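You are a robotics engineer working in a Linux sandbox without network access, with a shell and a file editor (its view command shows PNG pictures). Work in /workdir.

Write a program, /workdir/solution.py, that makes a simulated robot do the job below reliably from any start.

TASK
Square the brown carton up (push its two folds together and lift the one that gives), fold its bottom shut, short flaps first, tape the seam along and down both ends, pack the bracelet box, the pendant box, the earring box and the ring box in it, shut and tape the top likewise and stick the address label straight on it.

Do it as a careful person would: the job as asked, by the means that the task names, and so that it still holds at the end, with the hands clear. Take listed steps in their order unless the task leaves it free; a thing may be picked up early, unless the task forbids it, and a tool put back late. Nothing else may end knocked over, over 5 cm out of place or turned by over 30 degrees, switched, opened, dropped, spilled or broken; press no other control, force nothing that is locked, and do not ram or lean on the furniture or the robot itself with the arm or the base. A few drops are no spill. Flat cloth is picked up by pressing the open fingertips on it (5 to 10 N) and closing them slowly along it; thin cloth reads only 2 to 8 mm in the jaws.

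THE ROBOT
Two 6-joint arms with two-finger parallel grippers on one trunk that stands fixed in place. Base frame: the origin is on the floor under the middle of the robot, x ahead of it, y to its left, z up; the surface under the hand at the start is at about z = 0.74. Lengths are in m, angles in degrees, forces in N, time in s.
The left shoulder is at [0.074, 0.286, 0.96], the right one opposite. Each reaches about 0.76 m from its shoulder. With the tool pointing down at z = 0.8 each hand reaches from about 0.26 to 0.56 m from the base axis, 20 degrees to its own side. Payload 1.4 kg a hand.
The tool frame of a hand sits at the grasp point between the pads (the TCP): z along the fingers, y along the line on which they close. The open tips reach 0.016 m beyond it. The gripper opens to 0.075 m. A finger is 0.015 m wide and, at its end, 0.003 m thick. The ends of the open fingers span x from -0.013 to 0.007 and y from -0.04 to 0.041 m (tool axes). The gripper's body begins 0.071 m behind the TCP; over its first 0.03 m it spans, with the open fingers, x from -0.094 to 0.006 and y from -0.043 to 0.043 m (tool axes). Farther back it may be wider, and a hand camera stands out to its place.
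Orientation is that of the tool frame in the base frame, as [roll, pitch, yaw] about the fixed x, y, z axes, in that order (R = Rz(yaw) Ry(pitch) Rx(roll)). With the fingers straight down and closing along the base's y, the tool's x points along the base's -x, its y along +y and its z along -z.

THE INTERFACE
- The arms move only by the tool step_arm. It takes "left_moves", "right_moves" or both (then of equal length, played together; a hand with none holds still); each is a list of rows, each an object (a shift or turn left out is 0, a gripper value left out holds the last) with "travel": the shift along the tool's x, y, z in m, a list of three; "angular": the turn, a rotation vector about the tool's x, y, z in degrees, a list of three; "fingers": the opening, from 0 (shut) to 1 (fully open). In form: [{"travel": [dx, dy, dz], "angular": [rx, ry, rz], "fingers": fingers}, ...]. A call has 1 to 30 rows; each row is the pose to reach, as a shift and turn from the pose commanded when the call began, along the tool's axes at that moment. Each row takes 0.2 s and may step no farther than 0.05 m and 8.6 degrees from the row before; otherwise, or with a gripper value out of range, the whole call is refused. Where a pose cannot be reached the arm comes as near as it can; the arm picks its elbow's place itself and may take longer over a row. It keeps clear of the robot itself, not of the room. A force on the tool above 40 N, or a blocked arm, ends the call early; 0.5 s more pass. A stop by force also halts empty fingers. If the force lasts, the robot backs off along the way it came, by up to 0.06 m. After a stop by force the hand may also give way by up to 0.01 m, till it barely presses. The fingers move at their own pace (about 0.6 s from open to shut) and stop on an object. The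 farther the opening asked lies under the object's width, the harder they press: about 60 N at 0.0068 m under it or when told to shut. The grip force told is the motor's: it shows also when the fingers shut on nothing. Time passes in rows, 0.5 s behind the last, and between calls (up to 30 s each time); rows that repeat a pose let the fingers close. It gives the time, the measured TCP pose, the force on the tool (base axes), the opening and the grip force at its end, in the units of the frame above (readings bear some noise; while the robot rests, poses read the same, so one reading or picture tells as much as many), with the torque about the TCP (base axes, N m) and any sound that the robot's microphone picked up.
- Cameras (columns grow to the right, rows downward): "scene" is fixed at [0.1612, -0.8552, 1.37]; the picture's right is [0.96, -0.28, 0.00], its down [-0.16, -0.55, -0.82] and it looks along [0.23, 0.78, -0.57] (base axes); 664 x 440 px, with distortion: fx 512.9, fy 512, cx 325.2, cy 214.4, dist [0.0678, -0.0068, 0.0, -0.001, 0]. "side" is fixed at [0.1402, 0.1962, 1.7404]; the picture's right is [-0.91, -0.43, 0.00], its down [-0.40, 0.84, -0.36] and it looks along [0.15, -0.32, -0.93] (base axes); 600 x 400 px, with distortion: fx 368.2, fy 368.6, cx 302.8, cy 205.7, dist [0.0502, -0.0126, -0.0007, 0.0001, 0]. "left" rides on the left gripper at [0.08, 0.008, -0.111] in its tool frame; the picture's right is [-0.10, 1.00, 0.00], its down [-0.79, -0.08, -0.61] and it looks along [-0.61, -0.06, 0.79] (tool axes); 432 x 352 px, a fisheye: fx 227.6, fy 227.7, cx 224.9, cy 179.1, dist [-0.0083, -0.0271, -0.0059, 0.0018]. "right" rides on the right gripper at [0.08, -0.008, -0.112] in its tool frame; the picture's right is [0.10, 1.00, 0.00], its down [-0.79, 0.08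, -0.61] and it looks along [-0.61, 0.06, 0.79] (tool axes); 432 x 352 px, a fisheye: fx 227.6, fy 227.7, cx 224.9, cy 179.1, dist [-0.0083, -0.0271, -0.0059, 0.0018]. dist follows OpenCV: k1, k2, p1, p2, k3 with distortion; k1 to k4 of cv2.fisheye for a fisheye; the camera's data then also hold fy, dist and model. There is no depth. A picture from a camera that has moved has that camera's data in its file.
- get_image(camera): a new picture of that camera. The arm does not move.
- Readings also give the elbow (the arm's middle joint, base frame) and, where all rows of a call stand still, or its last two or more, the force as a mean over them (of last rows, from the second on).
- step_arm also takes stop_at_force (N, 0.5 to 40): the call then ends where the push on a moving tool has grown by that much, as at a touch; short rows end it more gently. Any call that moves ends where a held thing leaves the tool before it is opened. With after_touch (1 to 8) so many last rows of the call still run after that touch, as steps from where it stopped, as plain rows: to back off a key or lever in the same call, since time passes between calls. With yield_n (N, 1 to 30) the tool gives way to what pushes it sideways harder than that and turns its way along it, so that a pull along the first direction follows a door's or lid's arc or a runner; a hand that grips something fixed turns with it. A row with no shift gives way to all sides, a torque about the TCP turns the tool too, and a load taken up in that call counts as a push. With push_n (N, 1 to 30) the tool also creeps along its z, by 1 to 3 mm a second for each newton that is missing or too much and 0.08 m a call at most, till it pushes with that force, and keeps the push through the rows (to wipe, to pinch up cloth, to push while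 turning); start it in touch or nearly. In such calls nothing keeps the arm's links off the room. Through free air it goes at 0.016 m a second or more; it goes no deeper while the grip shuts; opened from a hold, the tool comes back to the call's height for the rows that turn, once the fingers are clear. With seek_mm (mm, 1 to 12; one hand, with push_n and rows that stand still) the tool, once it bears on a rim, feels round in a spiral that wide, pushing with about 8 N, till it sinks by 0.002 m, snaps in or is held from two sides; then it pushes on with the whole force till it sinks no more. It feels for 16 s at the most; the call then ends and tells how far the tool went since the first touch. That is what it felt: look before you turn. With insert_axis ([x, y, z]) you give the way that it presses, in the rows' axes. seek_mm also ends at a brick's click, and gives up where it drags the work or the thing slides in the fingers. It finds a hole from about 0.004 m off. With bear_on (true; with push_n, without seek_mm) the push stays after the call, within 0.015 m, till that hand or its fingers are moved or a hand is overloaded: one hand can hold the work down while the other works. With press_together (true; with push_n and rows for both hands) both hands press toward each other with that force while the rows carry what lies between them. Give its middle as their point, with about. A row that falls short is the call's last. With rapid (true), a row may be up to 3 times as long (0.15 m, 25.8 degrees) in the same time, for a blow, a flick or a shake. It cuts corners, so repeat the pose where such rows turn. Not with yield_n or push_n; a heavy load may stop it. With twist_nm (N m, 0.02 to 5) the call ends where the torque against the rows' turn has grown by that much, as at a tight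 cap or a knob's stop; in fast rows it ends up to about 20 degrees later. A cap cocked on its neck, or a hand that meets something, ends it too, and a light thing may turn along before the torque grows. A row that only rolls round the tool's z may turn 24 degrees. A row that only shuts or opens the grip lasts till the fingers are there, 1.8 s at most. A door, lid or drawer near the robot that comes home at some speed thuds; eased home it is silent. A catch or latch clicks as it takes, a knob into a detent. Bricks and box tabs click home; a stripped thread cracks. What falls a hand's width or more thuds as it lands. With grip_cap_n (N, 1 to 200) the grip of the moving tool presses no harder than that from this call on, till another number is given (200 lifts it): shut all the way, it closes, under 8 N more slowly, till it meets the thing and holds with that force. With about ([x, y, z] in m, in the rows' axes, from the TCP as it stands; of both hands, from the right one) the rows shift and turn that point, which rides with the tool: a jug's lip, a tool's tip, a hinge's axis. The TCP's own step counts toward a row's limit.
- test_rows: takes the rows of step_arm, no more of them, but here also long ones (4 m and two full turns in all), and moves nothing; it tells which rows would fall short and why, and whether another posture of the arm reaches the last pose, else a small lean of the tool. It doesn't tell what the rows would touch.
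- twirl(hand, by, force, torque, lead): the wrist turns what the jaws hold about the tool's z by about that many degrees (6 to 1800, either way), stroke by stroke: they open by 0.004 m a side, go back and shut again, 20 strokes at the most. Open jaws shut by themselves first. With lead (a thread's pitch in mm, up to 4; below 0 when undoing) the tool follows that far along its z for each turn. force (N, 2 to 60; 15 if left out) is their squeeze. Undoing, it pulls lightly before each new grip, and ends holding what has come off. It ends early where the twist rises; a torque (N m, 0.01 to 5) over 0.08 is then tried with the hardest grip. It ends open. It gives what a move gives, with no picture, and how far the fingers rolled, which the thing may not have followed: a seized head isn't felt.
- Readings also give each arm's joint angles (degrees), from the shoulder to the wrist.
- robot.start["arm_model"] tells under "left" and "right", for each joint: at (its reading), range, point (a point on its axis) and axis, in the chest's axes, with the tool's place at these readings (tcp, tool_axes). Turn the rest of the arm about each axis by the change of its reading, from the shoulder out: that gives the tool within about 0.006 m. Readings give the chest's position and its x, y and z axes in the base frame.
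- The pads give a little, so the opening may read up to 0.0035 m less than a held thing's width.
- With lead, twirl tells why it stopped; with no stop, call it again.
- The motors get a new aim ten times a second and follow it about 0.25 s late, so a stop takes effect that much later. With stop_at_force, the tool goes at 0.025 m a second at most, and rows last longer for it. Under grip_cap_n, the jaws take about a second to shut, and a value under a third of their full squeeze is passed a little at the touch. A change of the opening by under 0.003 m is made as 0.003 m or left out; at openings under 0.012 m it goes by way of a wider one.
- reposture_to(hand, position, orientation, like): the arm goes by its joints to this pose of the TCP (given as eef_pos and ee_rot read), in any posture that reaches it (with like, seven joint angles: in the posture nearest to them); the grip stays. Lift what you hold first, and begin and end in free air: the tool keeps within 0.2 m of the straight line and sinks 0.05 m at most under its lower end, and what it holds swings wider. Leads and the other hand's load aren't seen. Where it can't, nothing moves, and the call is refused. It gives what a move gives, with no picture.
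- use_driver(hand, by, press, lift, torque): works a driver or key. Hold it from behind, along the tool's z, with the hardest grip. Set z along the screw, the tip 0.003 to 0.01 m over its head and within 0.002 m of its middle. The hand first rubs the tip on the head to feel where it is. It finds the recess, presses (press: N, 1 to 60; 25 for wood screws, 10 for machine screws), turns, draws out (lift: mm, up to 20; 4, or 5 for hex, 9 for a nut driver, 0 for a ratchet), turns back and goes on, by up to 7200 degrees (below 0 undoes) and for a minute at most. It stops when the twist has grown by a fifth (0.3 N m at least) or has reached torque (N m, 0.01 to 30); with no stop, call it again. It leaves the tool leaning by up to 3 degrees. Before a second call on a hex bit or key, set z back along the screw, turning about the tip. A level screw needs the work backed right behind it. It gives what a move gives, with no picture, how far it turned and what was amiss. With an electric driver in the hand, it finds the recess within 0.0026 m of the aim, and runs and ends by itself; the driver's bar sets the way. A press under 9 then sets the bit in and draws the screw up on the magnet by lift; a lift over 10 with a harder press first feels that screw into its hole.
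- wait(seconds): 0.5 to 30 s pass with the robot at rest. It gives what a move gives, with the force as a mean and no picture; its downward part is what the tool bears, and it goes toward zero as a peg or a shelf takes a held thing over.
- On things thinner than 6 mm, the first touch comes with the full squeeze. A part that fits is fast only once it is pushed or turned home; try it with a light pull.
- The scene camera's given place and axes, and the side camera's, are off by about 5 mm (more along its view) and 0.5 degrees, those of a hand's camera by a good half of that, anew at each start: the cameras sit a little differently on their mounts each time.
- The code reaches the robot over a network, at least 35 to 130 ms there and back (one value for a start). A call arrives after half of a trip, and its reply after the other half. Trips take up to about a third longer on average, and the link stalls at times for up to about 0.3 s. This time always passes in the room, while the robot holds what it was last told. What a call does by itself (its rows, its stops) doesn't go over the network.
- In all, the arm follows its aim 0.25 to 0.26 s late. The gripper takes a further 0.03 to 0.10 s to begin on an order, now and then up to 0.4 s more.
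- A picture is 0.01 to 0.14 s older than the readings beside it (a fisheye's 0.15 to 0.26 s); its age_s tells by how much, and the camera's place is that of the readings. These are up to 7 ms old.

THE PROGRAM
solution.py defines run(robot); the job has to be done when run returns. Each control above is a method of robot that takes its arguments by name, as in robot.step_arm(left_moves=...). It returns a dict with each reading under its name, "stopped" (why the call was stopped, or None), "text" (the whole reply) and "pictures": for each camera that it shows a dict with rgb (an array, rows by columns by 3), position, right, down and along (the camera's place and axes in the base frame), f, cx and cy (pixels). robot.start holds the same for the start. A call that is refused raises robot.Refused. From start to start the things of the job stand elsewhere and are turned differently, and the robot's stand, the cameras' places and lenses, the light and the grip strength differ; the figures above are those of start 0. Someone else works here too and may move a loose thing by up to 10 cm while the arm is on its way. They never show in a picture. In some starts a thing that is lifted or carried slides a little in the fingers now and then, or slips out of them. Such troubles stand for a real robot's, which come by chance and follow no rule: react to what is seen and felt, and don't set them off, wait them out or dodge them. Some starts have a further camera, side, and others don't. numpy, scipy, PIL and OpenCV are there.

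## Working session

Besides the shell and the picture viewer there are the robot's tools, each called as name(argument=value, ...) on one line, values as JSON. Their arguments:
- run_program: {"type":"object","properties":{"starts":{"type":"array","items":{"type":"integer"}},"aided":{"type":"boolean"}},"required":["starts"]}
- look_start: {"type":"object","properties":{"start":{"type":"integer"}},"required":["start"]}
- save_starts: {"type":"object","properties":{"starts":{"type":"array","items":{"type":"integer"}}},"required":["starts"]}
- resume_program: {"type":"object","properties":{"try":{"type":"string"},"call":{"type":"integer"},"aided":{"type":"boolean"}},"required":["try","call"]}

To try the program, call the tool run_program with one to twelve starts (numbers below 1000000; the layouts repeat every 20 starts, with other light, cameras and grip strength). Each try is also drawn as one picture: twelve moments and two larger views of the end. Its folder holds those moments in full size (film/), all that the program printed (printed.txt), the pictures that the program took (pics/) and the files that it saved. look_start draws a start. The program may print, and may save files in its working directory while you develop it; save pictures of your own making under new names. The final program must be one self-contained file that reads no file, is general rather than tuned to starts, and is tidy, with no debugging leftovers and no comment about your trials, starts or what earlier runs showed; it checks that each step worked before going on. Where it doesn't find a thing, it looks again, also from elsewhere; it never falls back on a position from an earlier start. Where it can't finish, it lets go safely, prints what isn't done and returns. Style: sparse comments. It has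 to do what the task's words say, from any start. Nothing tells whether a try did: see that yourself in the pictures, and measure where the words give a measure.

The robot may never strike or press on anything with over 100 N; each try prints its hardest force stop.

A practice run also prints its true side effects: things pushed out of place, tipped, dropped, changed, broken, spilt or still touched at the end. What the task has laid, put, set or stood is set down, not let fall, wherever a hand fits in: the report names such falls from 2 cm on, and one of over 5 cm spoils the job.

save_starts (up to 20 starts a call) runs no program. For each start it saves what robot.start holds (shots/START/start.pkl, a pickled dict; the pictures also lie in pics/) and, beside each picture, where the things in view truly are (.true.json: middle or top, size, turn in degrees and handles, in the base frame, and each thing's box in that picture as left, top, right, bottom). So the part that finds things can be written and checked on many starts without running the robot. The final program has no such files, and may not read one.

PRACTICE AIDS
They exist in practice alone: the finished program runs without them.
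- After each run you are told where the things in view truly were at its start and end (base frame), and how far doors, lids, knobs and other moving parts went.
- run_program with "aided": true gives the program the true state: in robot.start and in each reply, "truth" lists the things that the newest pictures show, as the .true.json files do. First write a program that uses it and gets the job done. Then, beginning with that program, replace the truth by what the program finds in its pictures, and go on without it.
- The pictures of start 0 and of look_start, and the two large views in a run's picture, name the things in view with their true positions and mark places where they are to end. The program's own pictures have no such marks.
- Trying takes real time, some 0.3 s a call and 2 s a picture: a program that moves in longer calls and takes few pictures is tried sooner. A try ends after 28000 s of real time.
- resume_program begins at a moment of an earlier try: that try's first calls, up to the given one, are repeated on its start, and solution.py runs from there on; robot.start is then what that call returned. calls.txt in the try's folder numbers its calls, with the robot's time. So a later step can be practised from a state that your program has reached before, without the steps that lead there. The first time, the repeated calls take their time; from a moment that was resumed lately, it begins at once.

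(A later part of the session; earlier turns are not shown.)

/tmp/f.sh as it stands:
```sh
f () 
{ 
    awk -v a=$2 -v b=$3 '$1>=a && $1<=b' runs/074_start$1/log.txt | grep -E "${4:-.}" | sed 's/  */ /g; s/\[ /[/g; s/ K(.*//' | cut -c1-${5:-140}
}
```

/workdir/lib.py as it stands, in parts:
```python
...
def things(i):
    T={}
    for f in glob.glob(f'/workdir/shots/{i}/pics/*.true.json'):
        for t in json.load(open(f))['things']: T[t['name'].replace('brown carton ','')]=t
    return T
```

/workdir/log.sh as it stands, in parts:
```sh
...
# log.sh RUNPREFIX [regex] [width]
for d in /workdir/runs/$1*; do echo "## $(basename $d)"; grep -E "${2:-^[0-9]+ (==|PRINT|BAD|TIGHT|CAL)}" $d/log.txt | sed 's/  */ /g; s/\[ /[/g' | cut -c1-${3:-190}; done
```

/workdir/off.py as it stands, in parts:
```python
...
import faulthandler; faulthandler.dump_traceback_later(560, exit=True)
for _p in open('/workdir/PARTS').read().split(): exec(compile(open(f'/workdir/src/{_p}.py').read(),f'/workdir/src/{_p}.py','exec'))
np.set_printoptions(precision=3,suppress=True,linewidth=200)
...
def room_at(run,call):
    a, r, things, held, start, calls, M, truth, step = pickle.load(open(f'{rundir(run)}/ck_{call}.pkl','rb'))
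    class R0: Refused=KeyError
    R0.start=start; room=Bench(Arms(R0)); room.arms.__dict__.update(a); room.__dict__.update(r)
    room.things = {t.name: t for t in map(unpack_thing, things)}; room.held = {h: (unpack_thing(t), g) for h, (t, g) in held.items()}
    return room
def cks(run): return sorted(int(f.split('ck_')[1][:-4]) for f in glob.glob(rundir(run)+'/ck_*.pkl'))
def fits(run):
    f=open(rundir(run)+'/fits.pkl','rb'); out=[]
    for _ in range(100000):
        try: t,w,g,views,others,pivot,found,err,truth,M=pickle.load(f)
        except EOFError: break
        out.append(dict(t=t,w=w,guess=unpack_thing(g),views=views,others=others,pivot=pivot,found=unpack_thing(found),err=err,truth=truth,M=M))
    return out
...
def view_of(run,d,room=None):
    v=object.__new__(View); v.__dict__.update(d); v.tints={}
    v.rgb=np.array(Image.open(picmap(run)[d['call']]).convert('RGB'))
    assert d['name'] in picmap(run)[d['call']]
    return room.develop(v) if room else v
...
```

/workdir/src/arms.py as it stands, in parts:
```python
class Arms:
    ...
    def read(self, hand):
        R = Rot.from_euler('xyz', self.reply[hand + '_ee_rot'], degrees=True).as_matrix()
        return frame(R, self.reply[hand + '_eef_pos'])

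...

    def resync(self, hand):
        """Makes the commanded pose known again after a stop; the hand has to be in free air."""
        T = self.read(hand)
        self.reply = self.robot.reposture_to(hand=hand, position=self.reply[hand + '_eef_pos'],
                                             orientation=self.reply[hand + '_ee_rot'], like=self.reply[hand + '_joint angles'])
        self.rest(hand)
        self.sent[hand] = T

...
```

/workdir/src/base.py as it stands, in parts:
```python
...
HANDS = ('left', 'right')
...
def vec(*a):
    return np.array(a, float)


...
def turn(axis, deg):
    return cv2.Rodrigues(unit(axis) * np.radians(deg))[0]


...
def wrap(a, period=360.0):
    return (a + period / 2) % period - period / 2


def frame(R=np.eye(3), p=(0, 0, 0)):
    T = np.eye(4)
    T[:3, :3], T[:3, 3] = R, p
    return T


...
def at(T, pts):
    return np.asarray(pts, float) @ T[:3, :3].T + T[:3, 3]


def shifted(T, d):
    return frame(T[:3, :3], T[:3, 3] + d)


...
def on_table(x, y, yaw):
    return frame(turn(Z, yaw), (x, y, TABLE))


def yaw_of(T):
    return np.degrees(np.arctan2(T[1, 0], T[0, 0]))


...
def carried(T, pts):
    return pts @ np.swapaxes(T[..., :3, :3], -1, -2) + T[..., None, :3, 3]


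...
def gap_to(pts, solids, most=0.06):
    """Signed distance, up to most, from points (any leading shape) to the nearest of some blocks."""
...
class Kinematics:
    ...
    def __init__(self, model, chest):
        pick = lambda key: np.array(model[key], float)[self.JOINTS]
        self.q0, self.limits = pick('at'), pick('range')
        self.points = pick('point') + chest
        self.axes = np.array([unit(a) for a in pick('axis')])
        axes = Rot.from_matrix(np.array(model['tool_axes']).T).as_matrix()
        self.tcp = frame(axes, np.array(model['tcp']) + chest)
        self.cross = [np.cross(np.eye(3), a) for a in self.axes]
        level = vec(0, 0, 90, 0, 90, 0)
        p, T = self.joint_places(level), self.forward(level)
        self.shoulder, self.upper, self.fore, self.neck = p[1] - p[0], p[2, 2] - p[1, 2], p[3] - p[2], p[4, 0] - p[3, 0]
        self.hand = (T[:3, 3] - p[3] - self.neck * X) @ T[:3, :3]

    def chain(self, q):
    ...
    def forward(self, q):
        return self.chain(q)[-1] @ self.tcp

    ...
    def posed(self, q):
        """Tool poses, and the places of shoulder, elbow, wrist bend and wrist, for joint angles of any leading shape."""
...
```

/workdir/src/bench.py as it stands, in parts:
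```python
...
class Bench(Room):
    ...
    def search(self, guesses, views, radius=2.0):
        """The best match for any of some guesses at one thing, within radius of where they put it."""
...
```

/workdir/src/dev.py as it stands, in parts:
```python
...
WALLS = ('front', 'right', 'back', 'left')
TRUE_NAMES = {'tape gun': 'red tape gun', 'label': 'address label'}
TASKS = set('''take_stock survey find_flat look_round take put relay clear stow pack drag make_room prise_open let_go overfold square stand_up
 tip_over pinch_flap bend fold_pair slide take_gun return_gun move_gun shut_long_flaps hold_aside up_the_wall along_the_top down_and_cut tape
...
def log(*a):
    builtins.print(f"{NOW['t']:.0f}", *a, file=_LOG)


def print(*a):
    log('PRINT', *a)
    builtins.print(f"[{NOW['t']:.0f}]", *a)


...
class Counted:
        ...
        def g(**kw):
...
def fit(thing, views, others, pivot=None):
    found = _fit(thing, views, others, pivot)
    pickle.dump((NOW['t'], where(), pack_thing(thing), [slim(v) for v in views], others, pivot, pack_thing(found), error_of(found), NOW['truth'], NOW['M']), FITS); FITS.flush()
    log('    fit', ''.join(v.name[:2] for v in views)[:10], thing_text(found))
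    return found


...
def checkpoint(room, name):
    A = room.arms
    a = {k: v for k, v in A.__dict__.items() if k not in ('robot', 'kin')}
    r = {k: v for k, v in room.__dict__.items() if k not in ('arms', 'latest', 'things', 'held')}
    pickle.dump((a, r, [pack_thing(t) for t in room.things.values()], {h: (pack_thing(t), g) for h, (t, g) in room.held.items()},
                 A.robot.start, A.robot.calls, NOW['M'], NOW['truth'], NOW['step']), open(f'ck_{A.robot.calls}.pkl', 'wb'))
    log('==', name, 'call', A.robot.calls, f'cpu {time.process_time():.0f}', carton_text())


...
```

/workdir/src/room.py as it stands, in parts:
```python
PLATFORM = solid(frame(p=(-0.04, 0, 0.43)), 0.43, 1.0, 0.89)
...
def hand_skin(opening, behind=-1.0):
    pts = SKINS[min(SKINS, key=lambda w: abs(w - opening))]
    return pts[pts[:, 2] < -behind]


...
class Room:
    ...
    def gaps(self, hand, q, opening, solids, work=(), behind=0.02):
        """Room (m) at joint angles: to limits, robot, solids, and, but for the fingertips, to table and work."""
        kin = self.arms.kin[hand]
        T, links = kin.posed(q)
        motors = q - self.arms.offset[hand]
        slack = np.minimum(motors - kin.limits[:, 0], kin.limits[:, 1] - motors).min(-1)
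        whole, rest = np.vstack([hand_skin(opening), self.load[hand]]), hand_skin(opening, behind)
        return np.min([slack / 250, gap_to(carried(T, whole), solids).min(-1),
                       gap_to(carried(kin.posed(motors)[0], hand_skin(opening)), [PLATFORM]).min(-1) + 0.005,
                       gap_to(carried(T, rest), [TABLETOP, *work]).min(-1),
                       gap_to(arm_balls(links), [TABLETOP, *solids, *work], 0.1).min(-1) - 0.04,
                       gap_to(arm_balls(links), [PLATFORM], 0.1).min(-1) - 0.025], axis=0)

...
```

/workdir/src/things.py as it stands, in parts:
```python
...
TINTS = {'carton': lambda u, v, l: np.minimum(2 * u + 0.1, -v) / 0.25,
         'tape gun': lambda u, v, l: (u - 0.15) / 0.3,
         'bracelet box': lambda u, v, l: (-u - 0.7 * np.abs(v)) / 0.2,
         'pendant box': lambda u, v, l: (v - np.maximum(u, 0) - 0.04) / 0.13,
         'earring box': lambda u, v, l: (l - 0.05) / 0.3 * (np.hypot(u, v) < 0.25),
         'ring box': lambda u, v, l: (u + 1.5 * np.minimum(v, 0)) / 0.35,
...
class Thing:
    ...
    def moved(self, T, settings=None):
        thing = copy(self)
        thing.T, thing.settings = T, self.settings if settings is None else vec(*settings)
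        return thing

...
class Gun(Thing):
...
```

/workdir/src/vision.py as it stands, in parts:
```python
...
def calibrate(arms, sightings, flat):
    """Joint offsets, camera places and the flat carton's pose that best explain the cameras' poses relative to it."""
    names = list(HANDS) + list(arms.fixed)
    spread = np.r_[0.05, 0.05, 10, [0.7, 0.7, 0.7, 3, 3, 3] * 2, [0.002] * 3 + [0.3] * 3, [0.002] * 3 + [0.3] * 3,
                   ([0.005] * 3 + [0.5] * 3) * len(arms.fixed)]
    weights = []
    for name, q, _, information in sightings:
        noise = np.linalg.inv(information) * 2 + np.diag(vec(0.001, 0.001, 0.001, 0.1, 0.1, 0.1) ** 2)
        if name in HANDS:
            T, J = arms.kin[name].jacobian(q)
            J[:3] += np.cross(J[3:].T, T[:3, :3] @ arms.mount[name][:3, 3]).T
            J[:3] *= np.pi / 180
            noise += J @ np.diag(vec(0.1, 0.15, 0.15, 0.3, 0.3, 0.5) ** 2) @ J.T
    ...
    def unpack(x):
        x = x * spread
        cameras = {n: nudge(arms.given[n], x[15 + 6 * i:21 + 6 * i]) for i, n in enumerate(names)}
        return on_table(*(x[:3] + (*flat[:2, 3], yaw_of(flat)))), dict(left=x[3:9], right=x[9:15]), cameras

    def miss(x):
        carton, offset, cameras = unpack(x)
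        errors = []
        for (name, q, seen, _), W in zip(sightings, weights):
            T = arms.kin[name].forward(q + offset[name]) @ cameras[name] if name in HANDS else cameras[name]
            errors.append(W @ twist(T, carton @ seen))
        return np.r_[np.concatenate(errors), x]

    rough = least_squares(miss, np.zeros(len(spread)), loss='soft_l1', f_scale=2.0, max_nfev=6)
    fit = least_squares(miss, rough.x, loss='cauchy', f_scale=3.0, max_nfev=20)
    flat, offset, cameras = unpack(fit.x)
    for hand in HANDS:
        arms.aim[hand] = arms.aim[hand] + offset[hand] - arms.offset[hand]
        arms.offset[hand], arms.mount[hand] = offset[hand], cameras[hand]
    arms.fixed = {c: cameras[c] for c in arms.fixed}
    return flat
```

```bash
cd /workdir; cat > /tmp/sub.py <<'E'
def sub(f,a,b,n=1):
    f='/workdir/'+(f if '.' in f else f'src/{f}.py'); s=open(f).read(); assert a in s,(f,a); open(f,'w').write(s.replace(a,b) if n==0 else s.replace(a,b,n))
E
python3 - <<'E'
exec(open('/tmp/sub.py').read())
sub('base',"""        self.hand = (T[:3, 3] - p[3] - self.neck * X) @ T[:3, :3]
""","""        self.hand, self.base = (T[:3, 3] - p[3] - self.neck * X) @ T[:3, :3], np.zeros(3)

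    def move(self, shift):
        self.points, self.tcp, self.base = self.points + shift, shifted(self.tcp, shift), self.base + shift
""")
sub('arms',"return frame(R, self.reply[hand + '_eef_pos'])","return frame(R, self.reply[hand + '_eef_pos'] + self.kin[hand].base)")
sub('arms',"""    def resync(self""","""    def adjust(self, hand, offset, base, mount):
        shift = base - self.kin[hand].base
        self.kin[hand].move(shift)
        self.sent[hand], self.aim[hand] = shifted(self.sent[hand], shift), self.aim[hand] + offset - self.offset[hand]
        self.offset[hand], self.mount[hand] = offset, mount

    def resync(self""")
sub('vision',"([0.005] * 3 + [0.5] * 3) * len(arms.fixed)]","([0.005] * 3 + [0.5] * 3) * len(arms.fixed), [0.003] * 6]")
sub('vision',"""        return on_table(*(x[:3] + (*flat[:2, 3], yaw_of(flat)))), dict(left=x[3:9], right=x[9:15]), cameras
""","""        # The fingertips lie nearer to their readings than the wrist's offsets alone would put them.
        bases = dict(left=x[-6:-3] + (0.0041 * x[6], -0.0022 * x[7], 0), right=x[-3:] + (0.0041 * x[12], 0.0022 * x[13], 0))
        return on_table(*(x[:3] + (*flat[:2, 3], yaw_of(flat)))), dict(left=x[3:9], right=x[9:15]), bases, cameras
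""")
sub('vision',"carton, offset, cameras = unpack(x)","carton, offset, bases, cameras = unpack(x)")
sub('vision',"""            T = arms.kin[name].forward(q + offset[name]) @ cameras[name] if name in HANDS else cameras[name]
""","""            T = cameras[name]
            if name in HANDS:
                T = shifted(arms.kin[name].forward(q + offset[name]), bases[name] - arms.kin[name].base) @ T
""")
sub('vision',"""    flat, offset, cameras = unpack(fit.x)
    for hand in HANDS:
        arms.aim[hand] = arms.aim[hand] + offset[hand] - arms.offset[hand]
        arms.offset[hand], arms.mount[hand] = offset[hand], cameras[hand]
""","""    flat, offset, bases, cameras = unpack(fit.x)
    for hand in HANDS:
        arms.adjust(hand, offset[hand], bases[hand], cameras[hand])
""")
sub('room',"gap_to(carried(kin.posed(motors)[0], hand_skin(opening)), [PLATFORM])","gap_to(carried(kin.posed(motors)[0], hand_skin(opening)) - kin.base, [PLATFORM])")
sub('dev',"if k not in ('robot', 'kin')}","if k not in ('robot', 'kin')}; a['bases'] = {h: A.kin[h].base for h in HANDS}")
sub('dev',"room.arms.__dict__.update(a);","room.arms.__dict__.update(a); [room.arms.kin[h].move(b) for h, b in a.get('bases', {}).items()];")
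sub('off.py',"room.arms.__dict__.update(a);","room.arms.__dict__.update(a); [room.arms.kin[h].move(b) for h, b in a.get('bases', {}).items()];")
E
. /tmp/f.sh; g(){ awk -v a=$2 -v b=$3 '$1>=a && $1<=b' runs/074_start$1/log.txt | grep -E "${4:-.}" | sed 's/  */ /g; s/\[ /[/g; s/ up(.*) sk/ sk/; s/ b\[.*//; s/ mv [0-9]* [a-z_]*//' | cut -c1-${5:-170}; }; declare -f g >> /tmp/f.sh; for s in 0 3 4 6 13; do echo "#$s"; g $s 0 500 " drag " | grep -v fit | grep -B1 -A5 -E "F\[[-0-9]+,[-0-9]+,(1[0-9]|[6-9])\]" | head -7; done
```

```text
#0
171 r(325,-236,41) lag(-1,0,1) 0.6d F[1,-2,3] w74.9 K(330,-238,6) yaw-82 sk2
172 r(323,-237,26) lag(-4,-1,1) 0.9d F[1,-1,6] w74.9 K(330,-238,6) yaw-82 sk2
174 r(323,-237,26) lag(-3,-1,1) 0.8d F[-1,-3,13] w74.6 K(330,-238,6) yaw-82 sk2
178 r(458,-176,26) lag(-5,-3,1) 1.8d F[-8,-5,6] w74.6 K(455,-166,6) yaw-92 sk2
179 r(456,-176,26) lag(-8,-3,1) 2.2d F[3,0,6] w74.6 K(455,-166,6) yaw-92 sk2
181 r(462,-174,70) lag(-1,-1,-5) 0.5d F[1,-1,-4] w74.9 K(456,-166,6) yaw-92 sk2
#3
163 r(358,-219,40) lag(-1,-0,-0) 0.5d F[1,-1,3] w74.9 K(361,-219,6) yaw-95 sk2
164 r(357,-220,26) lag(-3,-1,1) 0.7d F[1,-1,6] w74.9 K(361,-219,6) yaw-95 sk2
165 r(357,-220,26) lag(-2,-2,1) 0.6d F[0,-2,12] w74.7 K(361,-219,6) yaw-95 sk2
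169 r(469,-163,27) lag(3,3,2) 1.0d F[-7,-3,6] w74.7 K(470,-162,6) yaw-104 sk2
170 r(468,-162,28) lag(2,4,3) 1.3d F[2,0,5] w74.9 K(470,-162,6) yaw-104 sk2
172 r(466,-166,72) lag(0,-1,-3) 0.5d F[0,0,-4] w74.9 K(469,-162,6) yaw-104 sk2
#4
132 r(342,-200,39) lag(-1,0,-1) 0.7d F[0,-2,4] w74.8 K(348,-199,7) yaw-99 sk2
134 r(341,-201,30) lag(-2,-1,5) 0.6d F[-2,-1,10] w74.7 K(348,-199,6) yaw-99 sk2
135 r(340,-201,29) lag(-3,-1,4) 0.6d F[-2,0,18] w74.7 K(348,-199,6) yaw-99 sk2
138 r(449,-223,30) lag(2,3,5) 0.7d F[-10,1,9] w74.5 K(454,-217,6) yaw-101 sk2
140 r(447,-222,30) lag(-0,3,5) 1.2d F[2,0,7] w74.5 K(454,-217,6) yaw-101 sk2
141 r(448,-226,74) lag(1,-0,-1) 0.5d F[-1,1,-5] w74.8 K(454,-218,7) yaw-101 sk2
#6
160 r(478,-81,27) lag(1,-2,2) 0.7d F[0,0,3] w74.7 K(476,-81,6) yaw-89 sk2
161 r(476,-82,25) lag(-1,-4,-0) 1.0d F[1,1,8] w74.4 K(476,-81,6) yaw-89 sk2
163 r(483,-104,24) lag(0,3,-1) 1.4d F[-10,1,7] w74.7 K(479,-94,6) yaw-87 sk2
164 r(481,-107,23) lag(-2,-1,-2) 0.8d F[7,3,-2] w74.7 K(479,-98,6) yaw-87 sk2
166 r(481,-110,72) lag(-1,-4,-3) 0.9d F[0,0,-4] w74.7 K(479,-98,6) yaw-88 sk2
232 r(476,-93,72) lag(-3,4,-3) 0.7d F[-9,-2,0] w74.7 K(479,-98,6) yaw-88 sk2
233 r(480,-99,78) lag(1,-2,3) 0.9d F[-11,-2,0] w74.7 K(479,-98,6) yaw-88 sk2
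#13
172 r(327,-133,26) lag(-2,-1,1) 0.5d F[0,-1,5] w74.5 K(330,-134,7) yaw-90 sk2
173 r(326,-134,25) lag(-3,-2,-0) 0.9d F[-2,-2,12] w74.5 K(330,-134,6) yaw-90 sk2
177 r(458,-207,24) lag(-0,2,-1) 1.3d F[-8,0,5] w74.5 K(452,-210,6) yaw-96 sk2
178 r(457,-206,24) lag(-1,3,-1) 0.7d F[0,0,-3] w74.5 K(453,-210,7) yaw-96 sk2
180 r(458,-210,74) lag(-0,-1,-1) 0.4d F[0,1,-4] w74.5 K(453,-211,7) yaw-96 sk2
187 r(455,-208,72) lag(-1,-0,-3) 0.7d F[8,0,-2] w74.5 K(453,-211,7) yaw-96 sk2
188 r(455,-207,74) lag(-0,1,-1) 0.3d F[8,0,-2] w74.5 K(453,-211,7) yaw-96 sk2
```

```bash
cd /workdir; . /tmp/f.sh; for s in 0 3 4 6 13 17; do echo "#$s" $(grep -E "see (square)" runs/074_start$s/log.txt | sed 's/.*Ly.*) -\?[0-9]* \[\([-0-9]*\)\].*/\1/' | cut -c1-5); done; echo "#0"; g 0 215 300 "prise_open|let_go" | grep -v fit | head -16 | cut -c1-150;  echo "#4"; g 4 200 300 "prise_open|let_go" | grep -v fit | head -16| cut -c1-150
```

```text
#0 3 3 3 2 2 2 40 89
#3 2 2 60 90
#4 3 49 63 68 89
#6 2 3 3 1 3 3 38 91
#13 1 58 91
#17 1 59 92
#0
215 l(337,-95,18) lag(1,3,2) 0.6d F[-6,10,4] w0.0 K(460,-168,6) yaw-93 sk2
217 l(296,-94,113) lag(1,1,-3) 0.5d F[1,0,-5] w0.0 r(354,-369,81) lag(-0,-0,-0) 0.1d F[0,1,-4] w0.0 K(460,-168,6) yaw-93 sk2
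234 l(318,-96,74) lag(-3,-1,-1) 0.4d F[-4,9,1] w0.0 K(460,-169,6) yaw-93 sk2
237 r(348,-358,72) lag(-3,0,-2) 0.4d F[0,-2,2] w0.0 K(460,-168,6) yaw-93 sk2
238 r(353,-360,75) lag(3,-2,0) 0.5d F[-6,1,0] w0.0 K(460,-168,6) yaw-93 sk2
239 r(349,-356,73) lag(-2,2,-1) 0.7d F[2,-2,1] w0.0 K(460,-168,6) yaw-93 sk2
240 r(352,-358,75) lag(1,-0,1) 0.2d F[-6,3,0] w0.0 K(460,-168,6) yaw-93 sk2
240 see prise_open cart Ly(463,-103) -94 [2] s0.93 c0.93 d1.0 ERR(1,5) 0.5 K(460,-168,6) yaw-93 sk2
242 l(315,-95,42) lag(-3,0,-3) 0.7d F[1,0,2] w0.0 r(347,-357,46) lag(-1,1,1) 0.5d F[2,0,1] w0.0 K(460,-168,6) yaw-93 sk2
244 l(318,-96,15) lag(0,-0,3) 0.3d F[-1,-1,5] w0.0 r(350,-354,21) lag(1,-1,5) 0.3d F[0,-2,5] w0.0 K(460,-168,6) yaw-93 sk2
245 l(304,-92,26) lag(-0,3,-5) 0.7d F[4,-7,-4] w0.0 K(460,-168,6) yaw-93 sk2
247 l(324,-96,25) lag(-1,0,1) 0.4d F[-5,8,3] w0.0 K(460,-168,6) yaw-93 sk2
249 l(343,-100,20) lag(-0,-3,2) 0.4d F[-7,9,3] w0.0 K(461,-169,6) yaw-94 sk2
250 l(343,-99,19) lag(-3,-2,6) 0.1d F[-7,9,6] w0.0 K(462,-170,6) yaw-94 sk2
251 l(341,-98,16) lag(-2,-1,0) 0.4d F[-3,0,17] w0.0 K(462,-170,6) yaw-94 sk2
253 r(352,-338,18) lag(-3,-6,0) 1.2d F[4,-6,-1] w0.0 K(462,-170,6) yaw-94 sk2
#4
201 l(347,-133,16) lag(1,-1,1) 1.8d F[-1,2,14] w0.0 K(467,-209,38) yaw-100 sk30
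204 r(361,-214,122) lag(-5,-17,-2) 4.2d F[-5,-7,4] w0.0 K(478,-142,74) yaw-101 sk96
212 r(335,-340,89) lag(0,1,-1) 0.3d F[1,0,3] w0.0 K(470,-194,58) yaw-101 sk50
214 l(352,-134,21) lag(6,-2,6) 1.8d F[-1,2,-3] w0.0 K(470,-195,57) yaw-101 sk50
216 l(309,-124,114) lag(2,-1,-1) 0.5d F[1,1,-4] w0.0 r(328,-380,150) lag(2,0,0) 0.5d F[1,1,-4] w0.0 K(469,-195,57) yaw-101 sk50
266 l(370,-93,20) lag(4,-1,2) 0.9d F[3,-5,-4] w0.0 K(477,-178,71) yaw-106 sk75
269 l(328,-85,119) lag(2,-0,0) 0.6d F[1,1,-3] w0.0 r(419,-334,187) lag(1,1,-1) 0.2d F[1,1,-4] w0.0 K(473,-189,66) yaw-105 sk63
```

```bash
cd /workdir; cat > /tmp/pr.py <<'E'
import re,sys,glob,numpy as np
for d in sorted(glob.glob(f'/workdir/runs/{sys.argv[1]}_start*')):
    L=[l for l in open(d+'/log.txt') if 'prise_open' in l and ' fit' not in l]
    idx=[i for i,l in enumerate(L) if ' see ' in l]
    for i in idx:
        S=L[i+1:i+13]
        if len(S)<12 or any(' see ' in l for l in S): continue
        P=lambda l,h:np.array([float(x) for x in re.search(r' '+h+r'\(([-\d,]+)\)',l).group(1).split(',')])
        K=lambda l:(lambda m:([float(x) for x in m.group(1).split(',')],float(m.group(2)),float(m.group(3)),float(m.group(4)),float(m.group(5))) if m else None)(re.search(r'K\(([-\d,]+)\) yaw(-?\d+) up\((-?\d+),(-?\d+)\) sk(\d+)',l))
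        if not K(S[1]): continue
        yaw=np.radians(K(S[1])[1]); ax,ay=np.array([np.cos(yaw),np.sin(yaw),0]),np.array([-np.sin(yaw),np.cos(yaw),0]); K0=np.array(K(S[1])[0])
        t=P(S[1],'l'); o=f"{d[-2:]} tab{t[2]:.0f} err{re.search(r'ERR(\S+)',L[i]).group(1) if 'ERR' in L[i] else ''} L "
        for l in S[3:7]: p=P(l,'l'); o+=f"(b{(p-K0)@ay:.0f} z{p[2]-t[2]:.0f} k{(K(l)[0]-K0)@ay:.0f})"
        o+=f" R{P(S[1],'r')[2]:.0f} "
        for l in S[7:11]: p=P(l,'r'); k=K(l); o+=f"(a{(p-K0)@ax:.0f} z{p[2]:.0f} k{(k[0]-K0)@ax:.0f} u{k[2]:.0f} s{k[4]:.0f})"
        print(o)
E
python3 /tmp/pr.py 074
```

```text
t0 tab16 err(1,4) L (b-141 z10 k0)(b-124 z3 k1)(b-122 z1 k3)(b-123 z-1 k3) R29 (a177 z21 k2 u-0 s2)(a164 z33 k2 u-0 s2)(a158 z60 k2 u-0 s2)(a147 z85 k2 u-0 s2)
t0 tab15 err(1,5) L (b-140 z10 k0)(b-120 z5 k1)(b-120 z4 k2)(b-123 z1 k2) R21 (a175 z18 k2 u-0 s2)(a165 z33 k2 u-0 s2)(a160 z59 k2 u-0 s2)(a147 z85 k2 u-0 s2)
t0 tab16 err(1,5) L (b-137 z8 k0)(b-125 z0 k2)(b-125 z-1 k2)(b-127 z-4 k2) R19 (a169 z16 k-3 u-0 s2)(a165 z35 k-4 u-0 s2)(a159 z59 k-4 u-0 s2)(a146 z83 k-4 u-0 s2)
t0 tab16 err(2,4) L (b-142 z11 k0)(b-123 z7 k1)(b-121 z3 k2)(b-123 z-1 k2) R18 (a177 z16 k2 u-0 s2)(a165 z33 k1 u-0 s2)(a160 z60 k1 u-0 s2)(a150 z83 k1 u-0 s2)
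t0 tab15 err(2,5) L (b-141 z9 k0)(b-124 z3 k2)(b-119 z3 k6)(b-121 z0 k6) R18 (a177 z16 k4 u-0 s2)(a166 z33 k4 u-0 s2)(a160 z60 k4 u-0 s2)(a149 z84 k4 u-0 s2)
t0 tab15 err(0,5) L (b-140 z12 k0)(b-122 z5 k0)(b-118 z3 k4)(b-120 z0 k5) R16 (a177 z14 k3 u-0 s2)(a176 z28 k3 u-0 s7)(a174 z52 k1 u-0 s13)(a165 z76 k-3 u0 s24)
13 tab19 err(1,3) L (b-135 z13 k0)(b-122 z4 k1)(b-118 z3 k4)(b-118 z0 k4) R16 (a179 z14 k1 u0 s2)(a177 z31 k-1 u0 s9)(a171 z57 k-5 u-0 s19)(a159 z80 k-10 u-0 s30)
17 tab23 err(-0,3) L (b-140 z10 k0)(b-121 z5 k0)(b-118 z4 k4)(b-119 z2 k4) R17 (a178 z17 k2 u0 s2)(a177 z26 k1 u0 s6)(a172 z53 k-3 u0 s16)(a161 z77 k-8 u-0 s27)
t3 tab20 err(2,-0) L (b-140 z9 k0)(b-122 z5 k2)(b-117 z4 k7)(b-119 z1 k7) R16 (a176 z15 k4 u0 s2)(a176 z30 k2 u-0 s8)(a170 z56 k-1 u0 s19)(a159 z79 k-7 u-0 s29)
t4 tab18 err(1,5) L (b-140 z9 k0)(b-121 z5 k1)(b-117 z4 k6)(b-119 z1 k6) R17 (a180 z17 k3 u0 s2)(a178 z31 k-1 u-0 s8)(a173 z56 k-4 u-0 s18)(a161 z82 k-10 u-0 s29)
t6 tab17 err(2,5) L (b-141 z10 k0)(b-123 z4 k2)(b-121 z2 k3)(b-124 z0 k4) R16 (a177 z14 k2 u-0 s2)(a175 z31 k-0 u-0 s8)(a161 z61 k-0 u-0 s2)(a149 z83 k-0 u-0 s2)
t6 tab16 err(2,3) L (b-142 z9 k0)(b-123 z4 k2)(b-120 z3 k6)(b-120 z1 k6) R18 (a179 z15 k4 u0 s2)(a178 z32 k3 u0 s8)(a172 z56 k1 u0 s17)(a150 z84 k4 u-0 s2)
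t6 tab16 err(2,6) L (b-140 z8 k0)(b-122 z4 k4)(b-118 z4 k8)(b-121 z0 k8) R18 (a181 z16 k4 u-0 s2)(a180 z31 k3 u-0 s8)(a162 z61 k4 u0 s2)(a150 z82 k4 u0 s2)
t6 tab16 err(1,3) L (b-140 z12 k0)(b-124 z6 k2)(b-120 z3 k5)(b-121 z1 k5) R18 (a176 z14 k2 u0 s2)(a175 z30 k2 u-0 s7)(a159 z60 k2 u0 s2)(a148 z84 k2 u0 s2)
t6 tab16 err(2,4) L (b-141 z10 k0)(b-123 z4 k1)(b-119 z3 k6)(b-119 z1 k6) R18 (a178 z14 k4 u-0 s2)(a177 z32 k3 u-0 s8)(a171 z56 k-0 u-0 s18)(a160 z80 k-5 u0 s29)
```

```bash
cd /workdir; . /tmp/f.sh; h(){ awk -v a=$2 -v b=$3 '$1>=a && $1<=b' runs/074_start$1/log.txt | grep -E "${4:-.}" | grep -v "  fit" | sed 's/  */ /g; s/\[ /[/g; s/ b\[.*//; s/ mv [0-9]* [a-z_]*//; s/ w[0-9.]*//g' | cut -c1-${5:-170}; }; declare -f h >> /tmp/f.sh; h 4 228 380 "overfold" | grep -E "see|F\[[-0-9]+,[-0-9]+,1[0-9]\]|sk(7|8|9|1[0-9])[0-9]" | head -20
```

```text
238 see overfold cart Ly(477,-152) -101 [49] s0.88 c0.94 d1.0 ERR(0,2) 0.2 K(469,-195,57) yaw-101 up(0,-0) sk50
244 l(365,-94,17) lag(-0,-2,-1) 0.4d F[-4,4,12] K(472,-199,56) yaw-102 up(0,-0) sk48
247 r(440,-235,101) lag(-11,-66,6) 12.8d F[-4,-18,19] K(487,-142,72) yaw-105 up(-0,1) sk107
265 r(426,-297,129) lag(1,-1,1) 0.4d F[-8,3,-2] K(480,-181,72) yaw-107 up(-0,0) sk77
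290 see overfold cart Ly(481,-159) -105 [63] s0.86 c0.95 d1.0 ERR(1,-0) -0.2 K(473,-189,66) yaw-105 up(0,-0) sk63
296 l(372,-93,16) lag(-1,-2,-3) 0.3d F[-6,6,14] K(477,-195,66) yaw-106 up(0,-0) sk62
299 r(442,-232,105) lag(-11,-58,10) 11.3d F[-12,-17,17] K(493,-143,70) yaw-107 up(-0,1) sk110
317 r(419,-298,128) lag(-0,0,-0) 0.3d F[0,1,2] K(483,-188,72) yaw-110 up(0,-0) sk76
340 see overfold cart Ly(484,-170) -109 [68] s0.84 c0.94 d0.9 ERR(1,2) 0.2 K(477,-193,69) yaw-109 up(0,-0) sk68
346 l(381,-98,16) lag(-1,-3,-3) 0.5d F[-5,3,13] K(481,-199,68) yaw-110 up(-0,-0) sk67
349 r(441,-214,105) lag(-15,-30,11) 6.2d F[-9,-13,15] K(499,-148,66) yaw-111 up(-3,6) sk135
367 r(412,-304,126) lag(-2,1,-2) 0.5d F[1,0,2] K(492,-187,74) yaw-111 up(-0,-0) sk93
```

```bash
cd /workdir; . /tmp/f.sh; echo "#6"; h 6 786 813 "see|PRINT|shut_long" | head -8;  echo "#13"; awk '$1>=520 && $1<=661' runs/074_start13/log.txt | grep -E "up_the|along_the|down_and|hold_aside|TEXT|shut_long" | grep -v " fit" | sed 's/  */ /g; s/ mv [0-9]* \(...\)[a-z_]*/ \1/; s/ w[0-9.]*//g; s/ TEXT [0-9]*//; s/heard: //g; s/ up(.*) sk.. b/ /; s/ t\[.*//; s/ [0-9.]*d F/F/' | awk '/^[0-9]+ (rip|snap)/{printf " %s",$2; next}{printf "\n%s",$0}' | cut -c1-125 | awk 'NR<=16 || (NR>16 && NR%2==0)'
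```

```text
#6
806 l(399,-138,278) lag(-3,0,4) 0.3d F[-2,4,0] K(438,-169,119) yaw-41 up(0,-90) sk88
807 l(403,-137,273) lag(1,1,-1) 0.7d F[-3,3,-1] K(438,-169,119) yaw-41 up(0,-90) sk88
807 see shut_long_flaps cart St(440,-170) -41 [88, 38, 90, 32, 87] s0.94 c0.88 d1.4 ERR(-2,1) 0.0 K(438,-169,119) yaw-41 up(0,-90) sk88
808 l(405,-135,271) lag(1,3,-2) 0.7d F[-3,3,0] K(438,-169,119) yaw-41 up(0,-90) sk88
809 l(405,-136,272) lag(1,2,-1) 0.5d F[0,3,0] K(438,-169,119) yaw-41 up(0,-90) sk88
809 see shut_long_flaps cart St(439,-170) -41 [88, 37, 90, 32, 88] s0.93 c0.88 d1.3 ERR(-1,2) 0.4 K(438,-169,119) yaw-41 up(0,-90) sk88
810 l(402,-138,272) lag(-1,0,-2) 0.7d F[0,0,1] K(438,-169,119) yaw-41 up(0,-90) sk88
810 see shut_long_flaps cart St(440,-170) -41 [88, 38, 89, 32, 88] s0.93 c0.88 d1.3 ERR(-2,1) 0.1 K(438,-169,119) yaw-41 up(0,-90) sk88
#13

533 shu l(366,-152,278) lag(-4,-6,3)F[0,0,1] K(398,-171,119) yaw-40 [37,88,34,88]
534 shu l(374,-141,276) lag(4,5,0)F[-8,12,-6] K(398,-171,119) yaw-40 [37,88,34,88]
535 shu l(366,-146,274) lag(-3,-0,-2)F[7,-11,6] K(398,-171,119) yaw-40 [37,88,34,88]
536 shu l(371,-150,287) lag(2,-4,11)F[-3,6,-5] K(398,-171,119) yaw-40 [37,88,34,88]
536 see shut_long_flaps cart St(400,-173) -39 [88, 38, 95, 33, 84] s0.94 c0.88 d1.7 ERR(-2,2) -0.3 K(398,-171,119) yaw-40 [37
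537 shu l(366,-143,247) lag(1,1,-13)F[10,-14,5] K(398,-171,119) yaw-40 [37,88,34,88]
538 shu l(366,-148,263) lag(1,-3,3)F[1,0,-4] K(398,-171,119) yaw-40 [37,88,34,88]
539 shu l(367,-144,262) lag(1,1,2)F[7,-9,3] K(398,-171,119) yaw-40 [37,88,34,88]
541 shu l(364,-146,228) lag(-2,-1,8)F[7,-10,6] K(398,-171,119) yaw-40 [40,88,45,88]
542 shu l(364,-152,211) lag(-2,-7,5)F[0,-4,10] K(399,-171,119) yaw-40 [58,89,69,88]
544 shu l(366,-152,187) lag(1,-7,5)F[-3,1,11] K(398,-171,119) yaw-40 [89,90,90,90]
545 shu l(367,-151,185) lag(1,-7,2)F[-2,-1,22] K(399,-171,119) yaw-40 [90,90,90,90]
547 up_ r(592,-322,269) lag(-1,-1,-3)F[8,-7,-4] K(399,-171,119) yaw-40 [90,90,90,90]
548 up_ r(594,-323,271) lag(1,-1,-1)F[12,-8,-3] K(399,-171,119) yaw-40 [90,90,90,90] rip
550 up_ r(579,-306,272) lag(1,4,0)F[12,-10,-3] K(399,-171,119) yaw-40 [90,90,90,90]
552 up_ r(577,-307,290) lag(2,7,-1)F[4,-2,-9] K(399,-171,119) yaw-40 [90,90,90,90]
554 up_ r(576,-308,312) lag(1,7,2)F[2,0,-8] K(399,-171,119) yaw-40 [90,90,90,90]
556 up_ r(574,-315,322) lag(-1,-0,4)F[4,0,-7] K(399,-171,119) yaw-40 [90,90,90,90]
559 up_ r(548,-289,357) lag(-3,0,2)F[12,-7,2] K(399,-171,119) yaw-40 [90,90,90,90]
561 up_ r(532,-274,352) lag(-1,-3,-7)F[9,-6,1] K(399,-171,119) yaw-40 [90,90,90,90] rip
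564 up_ r(523,-263,356) lag(4,-8,-7)F[7,-4,7] K(399,-170,119) yaw-40 [90,90,90,90] rip
568 up_ r(490,-232,362) lag(6,-7,-6)F[6,-5,6] K(399,-170,119) yaw-40 [90,90,90,90]
571 hol l(367,-148,240) lag(2,-3,8)F[-8,11,-4] K(399,-170,119) yaw-40 [90,90,90,90]
577 hol l(462,-124,195) lag(4,3,-5)F[8,-5,-4] K(399,-170,119) yaw-40 [90,90,90,90]
579 hol l(458,-128,184) lag(-0,0,7)F[2,1,3] K(399,-170,119) yaw-40 [90,90,90,90] rip
582 alo r(470,-217,364) lag(4,-6,-7)F[7,-2,5] K(398,-172,119) yaw-40 [90,90,90,90] rip
584 alo r(439,-191,366) lag(4,-5,-7)F[6,-2,6] K(398,-172,119) yaw-40 [90,90,90,90]
587 alo r(408,-165,366) lag(2,-5,-8)F[4,-2,6] K(398,-173,119) yaw-40 [90,90,90,90]
590 alo r(378,-139,366) lag(1,-4,-7)F[5,-1,6] K(397,-173,119) yaw-40 [90,90,90,90] rip
593 alo r(348,-114,362) lag(2,-3,-7)F[4,-1,5] K(397,-173,119) yaw-40 [90,90,90,90] rip
596 alo r(317,-90,356) lag(1,-3,-6)F[4,1,5] K(397,-173,119) yaw-40 [90,90,90,90] rip
598 alo r(290,-64,348) lag(2,-1,-6)F[1,-1,6] K(397,-173,119) yaw-40 [90,90,90,90] rip
601 alo r(258,-41,336) lag(1,-2,-8)F[2,0,7] K(397,-174,119) yaw-40 [90,90,90,90]
603 alo r(238,-24,343) lag(-1,0,0)F[2,-5,-9] K(397,-174,119) yaw-40 [90,90,90,90]
606 alo r(224,-14,322) lag(-0,-0,2)F[1,0,1] K(397,-174,119) yaw-40 [90,90,90,90]
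608 dow r(229,-16,308) lag(1,1,3)F[-3,1,1] K(397,-174,119) yaw-40 [90,90,90,90]
611 dow r(228,-20,299) lag(5,-3,7)F[-2,3,1] K(399,-177,119) yaw-38 [90,90,90,90]
613 dow r(228,-20,277) lag(4,-2,5)F[-4,2,1] K(399,-177,119) yaw-38 [90,90,90,90]
616 dow r(227,-20,259) lag(3,-3,3)F[-4,3,0] K(399,-177,119) yaw-38 [90,90,90,90] snap
620 dow r(258,-49,284) lag(-1,-3,2)F[-1,1,-10] K(403,-180,119) yaw-37 [90,90,90,90]
622 dow r(238,-25,293) lag(-1,-1,-4)F[2,-6,-8] K(403,-180,119) yaw-37 [90,90,90,90]
626 dow r(215,-7,347) lag(-0,-1,-1)F[3,-6,-10] K(403,-180,119) yaw-37 [90,90,90,90]
```

```bash
cd /workdir; cat > /tmp/g.py <<'E'
exec(open('/workdir/off.py').read())
def shp(r,z,L0,L1):
    def shape(self):
        hub=[(frame(turn(Z,a),(0.033,0.0075,z)),vec(2*r*0.966,2*r*0.259,0.002)) for a in range(0,180,30)]
        return hub+[(frame(p=((L0+L1)/2,-0.018,0.029)),vec(L1-L0,0.022,0.03))]
    return shape
red=lambda u,v,l:(u+0.4*np.minimum(v,0)-0.3)/0.4
red2=lambda u,v,l:(u+0.5*np.minimum(v,0)-0.25)/0.6
V={'a':(red,shp(0.039,0.054,-0.153,-0.033)),'b':(red2,shp(0.039,0.054,-0.153,-0.033)),'c':(red2,shp(0.036,0.054,-0.153,-0.033))}
def gerr(g,F):
    t=F['truth']['red tape gun']; return (at(F['M'],t['centre'])-g.T[:3,3])[:2]*1000, wrap(t['yaw']+90*(t['size'][1]>t['size'][0])+yaw_of(F['M'])-yaw_of(g.T),180)
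for s in [int(a) for a in sys.argv[1:]]:
    run=f'074_start{s}'; room=room_at(run,cks(run)[1]); FF=[f for f in fits(run) if f['guess'].name=='tape gun' and f['err'] is not None]
    seen=set()
    for F in FF:
        if F['t'] in seen or len(seen)>3 or (s==0 and F['t']>62): continue
        seen.add(F['t']); views=[view_of(run,d,room) for d in F['views'] if d['name']!='side']; out=f"{s} {F['t']:.0f}"
        for k,(f,sh) in V.items():
            TINTS['tape gun']=f; Gun.shape=sh
            for v in views: v.tints={}
            if F['w']=='take_stock':
                r2=copy(room); r2.things={'carton':room.things['carton']}; g=r2.search([Gun('tape gun', on_table(0.4, -0.45, 90))],views)
            else:
                t=F['truth']['red tape gun']; g=fit(F['guess'].moved(on_table(*(at(F['M'],t['centre'])[:2]+0.006),yaw_of(F['found'].T)+F['err'][1]+3)),views,F['others'])
            e,a=gerr(g,F); out+=f'|{g.share:.2f} {g.colour:.2f} {g.doubt*1e3:.0f} {e[0]:.0f},{e[1]:.0f} {a:.1f}'
        print(out.replace('0.','.'),flush=True)
E
python3 /tmp/g.py 0 2 3 4 > /tmp/o1 & python3 /tmp/g.py 6 9 13 17 > /tmp/o2; wait; cat /tmp/o1 /tmp/o2
```

```text
0 61|.89 .95 1 -3,-2 -.9|.83 .93 1 -4,-2 -.9|.86 .95 1 -2,0 -.9
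2 55|.88 .92 2 -3,1 -.2|.88 .91 2 -3,2 -.1|.88 .94 2 -2,-1 -.1
2 67|.86 .89 2 -2,7 -.3|.83 .88 2 -2,7 -.3|.85 .89 2 -2,7 -.1
2 83|.86 .88 2 -0,9 -.4|.84 .87 2 -0,9 -.4|.81 .90 2 -1,9 .1
3 63|.89 .94 1 -3,-1 1.0|.88 .92 1 -3,-1 1.2|.89 .93 1 -2,0 .8
3 76|.79 .83 2 -6,-1 -.2|.81 .83 2 -7,-1 -.3|.84 .83 2 -5,1 .4
3 90|.87 .83 2 -5,0 -.6|.85 .83 2 -5,-0 -.7|.85 .83 2 -3,1 -.2
3 492|.85 .75 1 -7,-3 -1.1|.85 .70 1 -7,-3 -1.1|.79 .72 1 -4,-2 -.8
4 58|.91 .93 2 -6,3 .7|.89 .89 2 -6,4 .8|.92 .94 2 -4,-1 .5
4 70|.83 .89 2 -8,5 .0|.85 .90 2 -7,5 -.0|.85 .90 2 -6,6 .5
4 87|.72 .89 2 -10,1 -.1|.77 .88 2 -11,0 -.2|.74 .89 2 -9,2 .5
4 575|.80 .89 1 -0,1 -.3|.81 .87 1 -0,1 -.4|.72 .88 1 2,3 .3
6 70|.82 .84 2 -2,-0 -1.1|.82 .84 2 -2,-0 -1.2|.84 .84 2 -3,1 -.4
6 86|.84 .83 2 -3,2 -.0|.79 .83 2 -3,1 -.1|.84 .83 2 -3,3 .5
6 783|.86 .80 1 -7,2 -.1|.82 .75 1 -7,2 -.1|.80 .77 1 -5,4 -.0
6 856|.87 .80 1 -8,3 -.5|.85 .75 1 -8,3 -.5|.79 .77 1 -5,5 -.4
9 62|.90 .89 1 -4,2 -.5|.89 .85 1 -4,2 -.5|.91 .90 1 -3,2 -.5
9 76|.81 .83 2 -3,6 -.5|.85 .83 2 -3,6 -.6|.83 .83 2 -1,8 .1
9 97|.71 .83 2 1,7 -.4|.72 .83 2 0,6 -.4|.86 .83 2 1,8 .2
13 60|.87 .92 1 -6,1 -.1|.80 .90 1 -6,1 -.2|.89 .93 1 -4,-1 -.2
13 71|.76 .89 2 -4,0 -1.0|.73 .88 2 -4,-0 -1.3|.85 .88 2 -5,1 -.6
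13 86|.83 .90 2 -7,3 -.9|.75 .88 2 -7,3 -1.1|.85 .88 2 -7,4 -.4
13 508|.86 .81 1 -8,1 -1.4|.85 .78 1 -8,1 -1.5|.79 .80 1 -5,2 -1.0
17 58|.76 .82 1 -4,-2 .0|.69 .77 1 -4,-2 .1|.85 .84 1 -1,-3 -.5
17 71|.74 .89 2 -4,-1 -1.1|.85 .89 2 -4,-1 -1.2|.83 .89 2 -5,-0 -.7
17 86|.74 .88 2 -8,-1 -.5|.70 .86 2 -9,-2 -.7|.78 .85 2 -7,1 -.0
17 404|.74 .69 1 -3,-2 -.9|.76 .63 1 -3,-2 -.9|.63 .64 1 -0,-0 -.5
```

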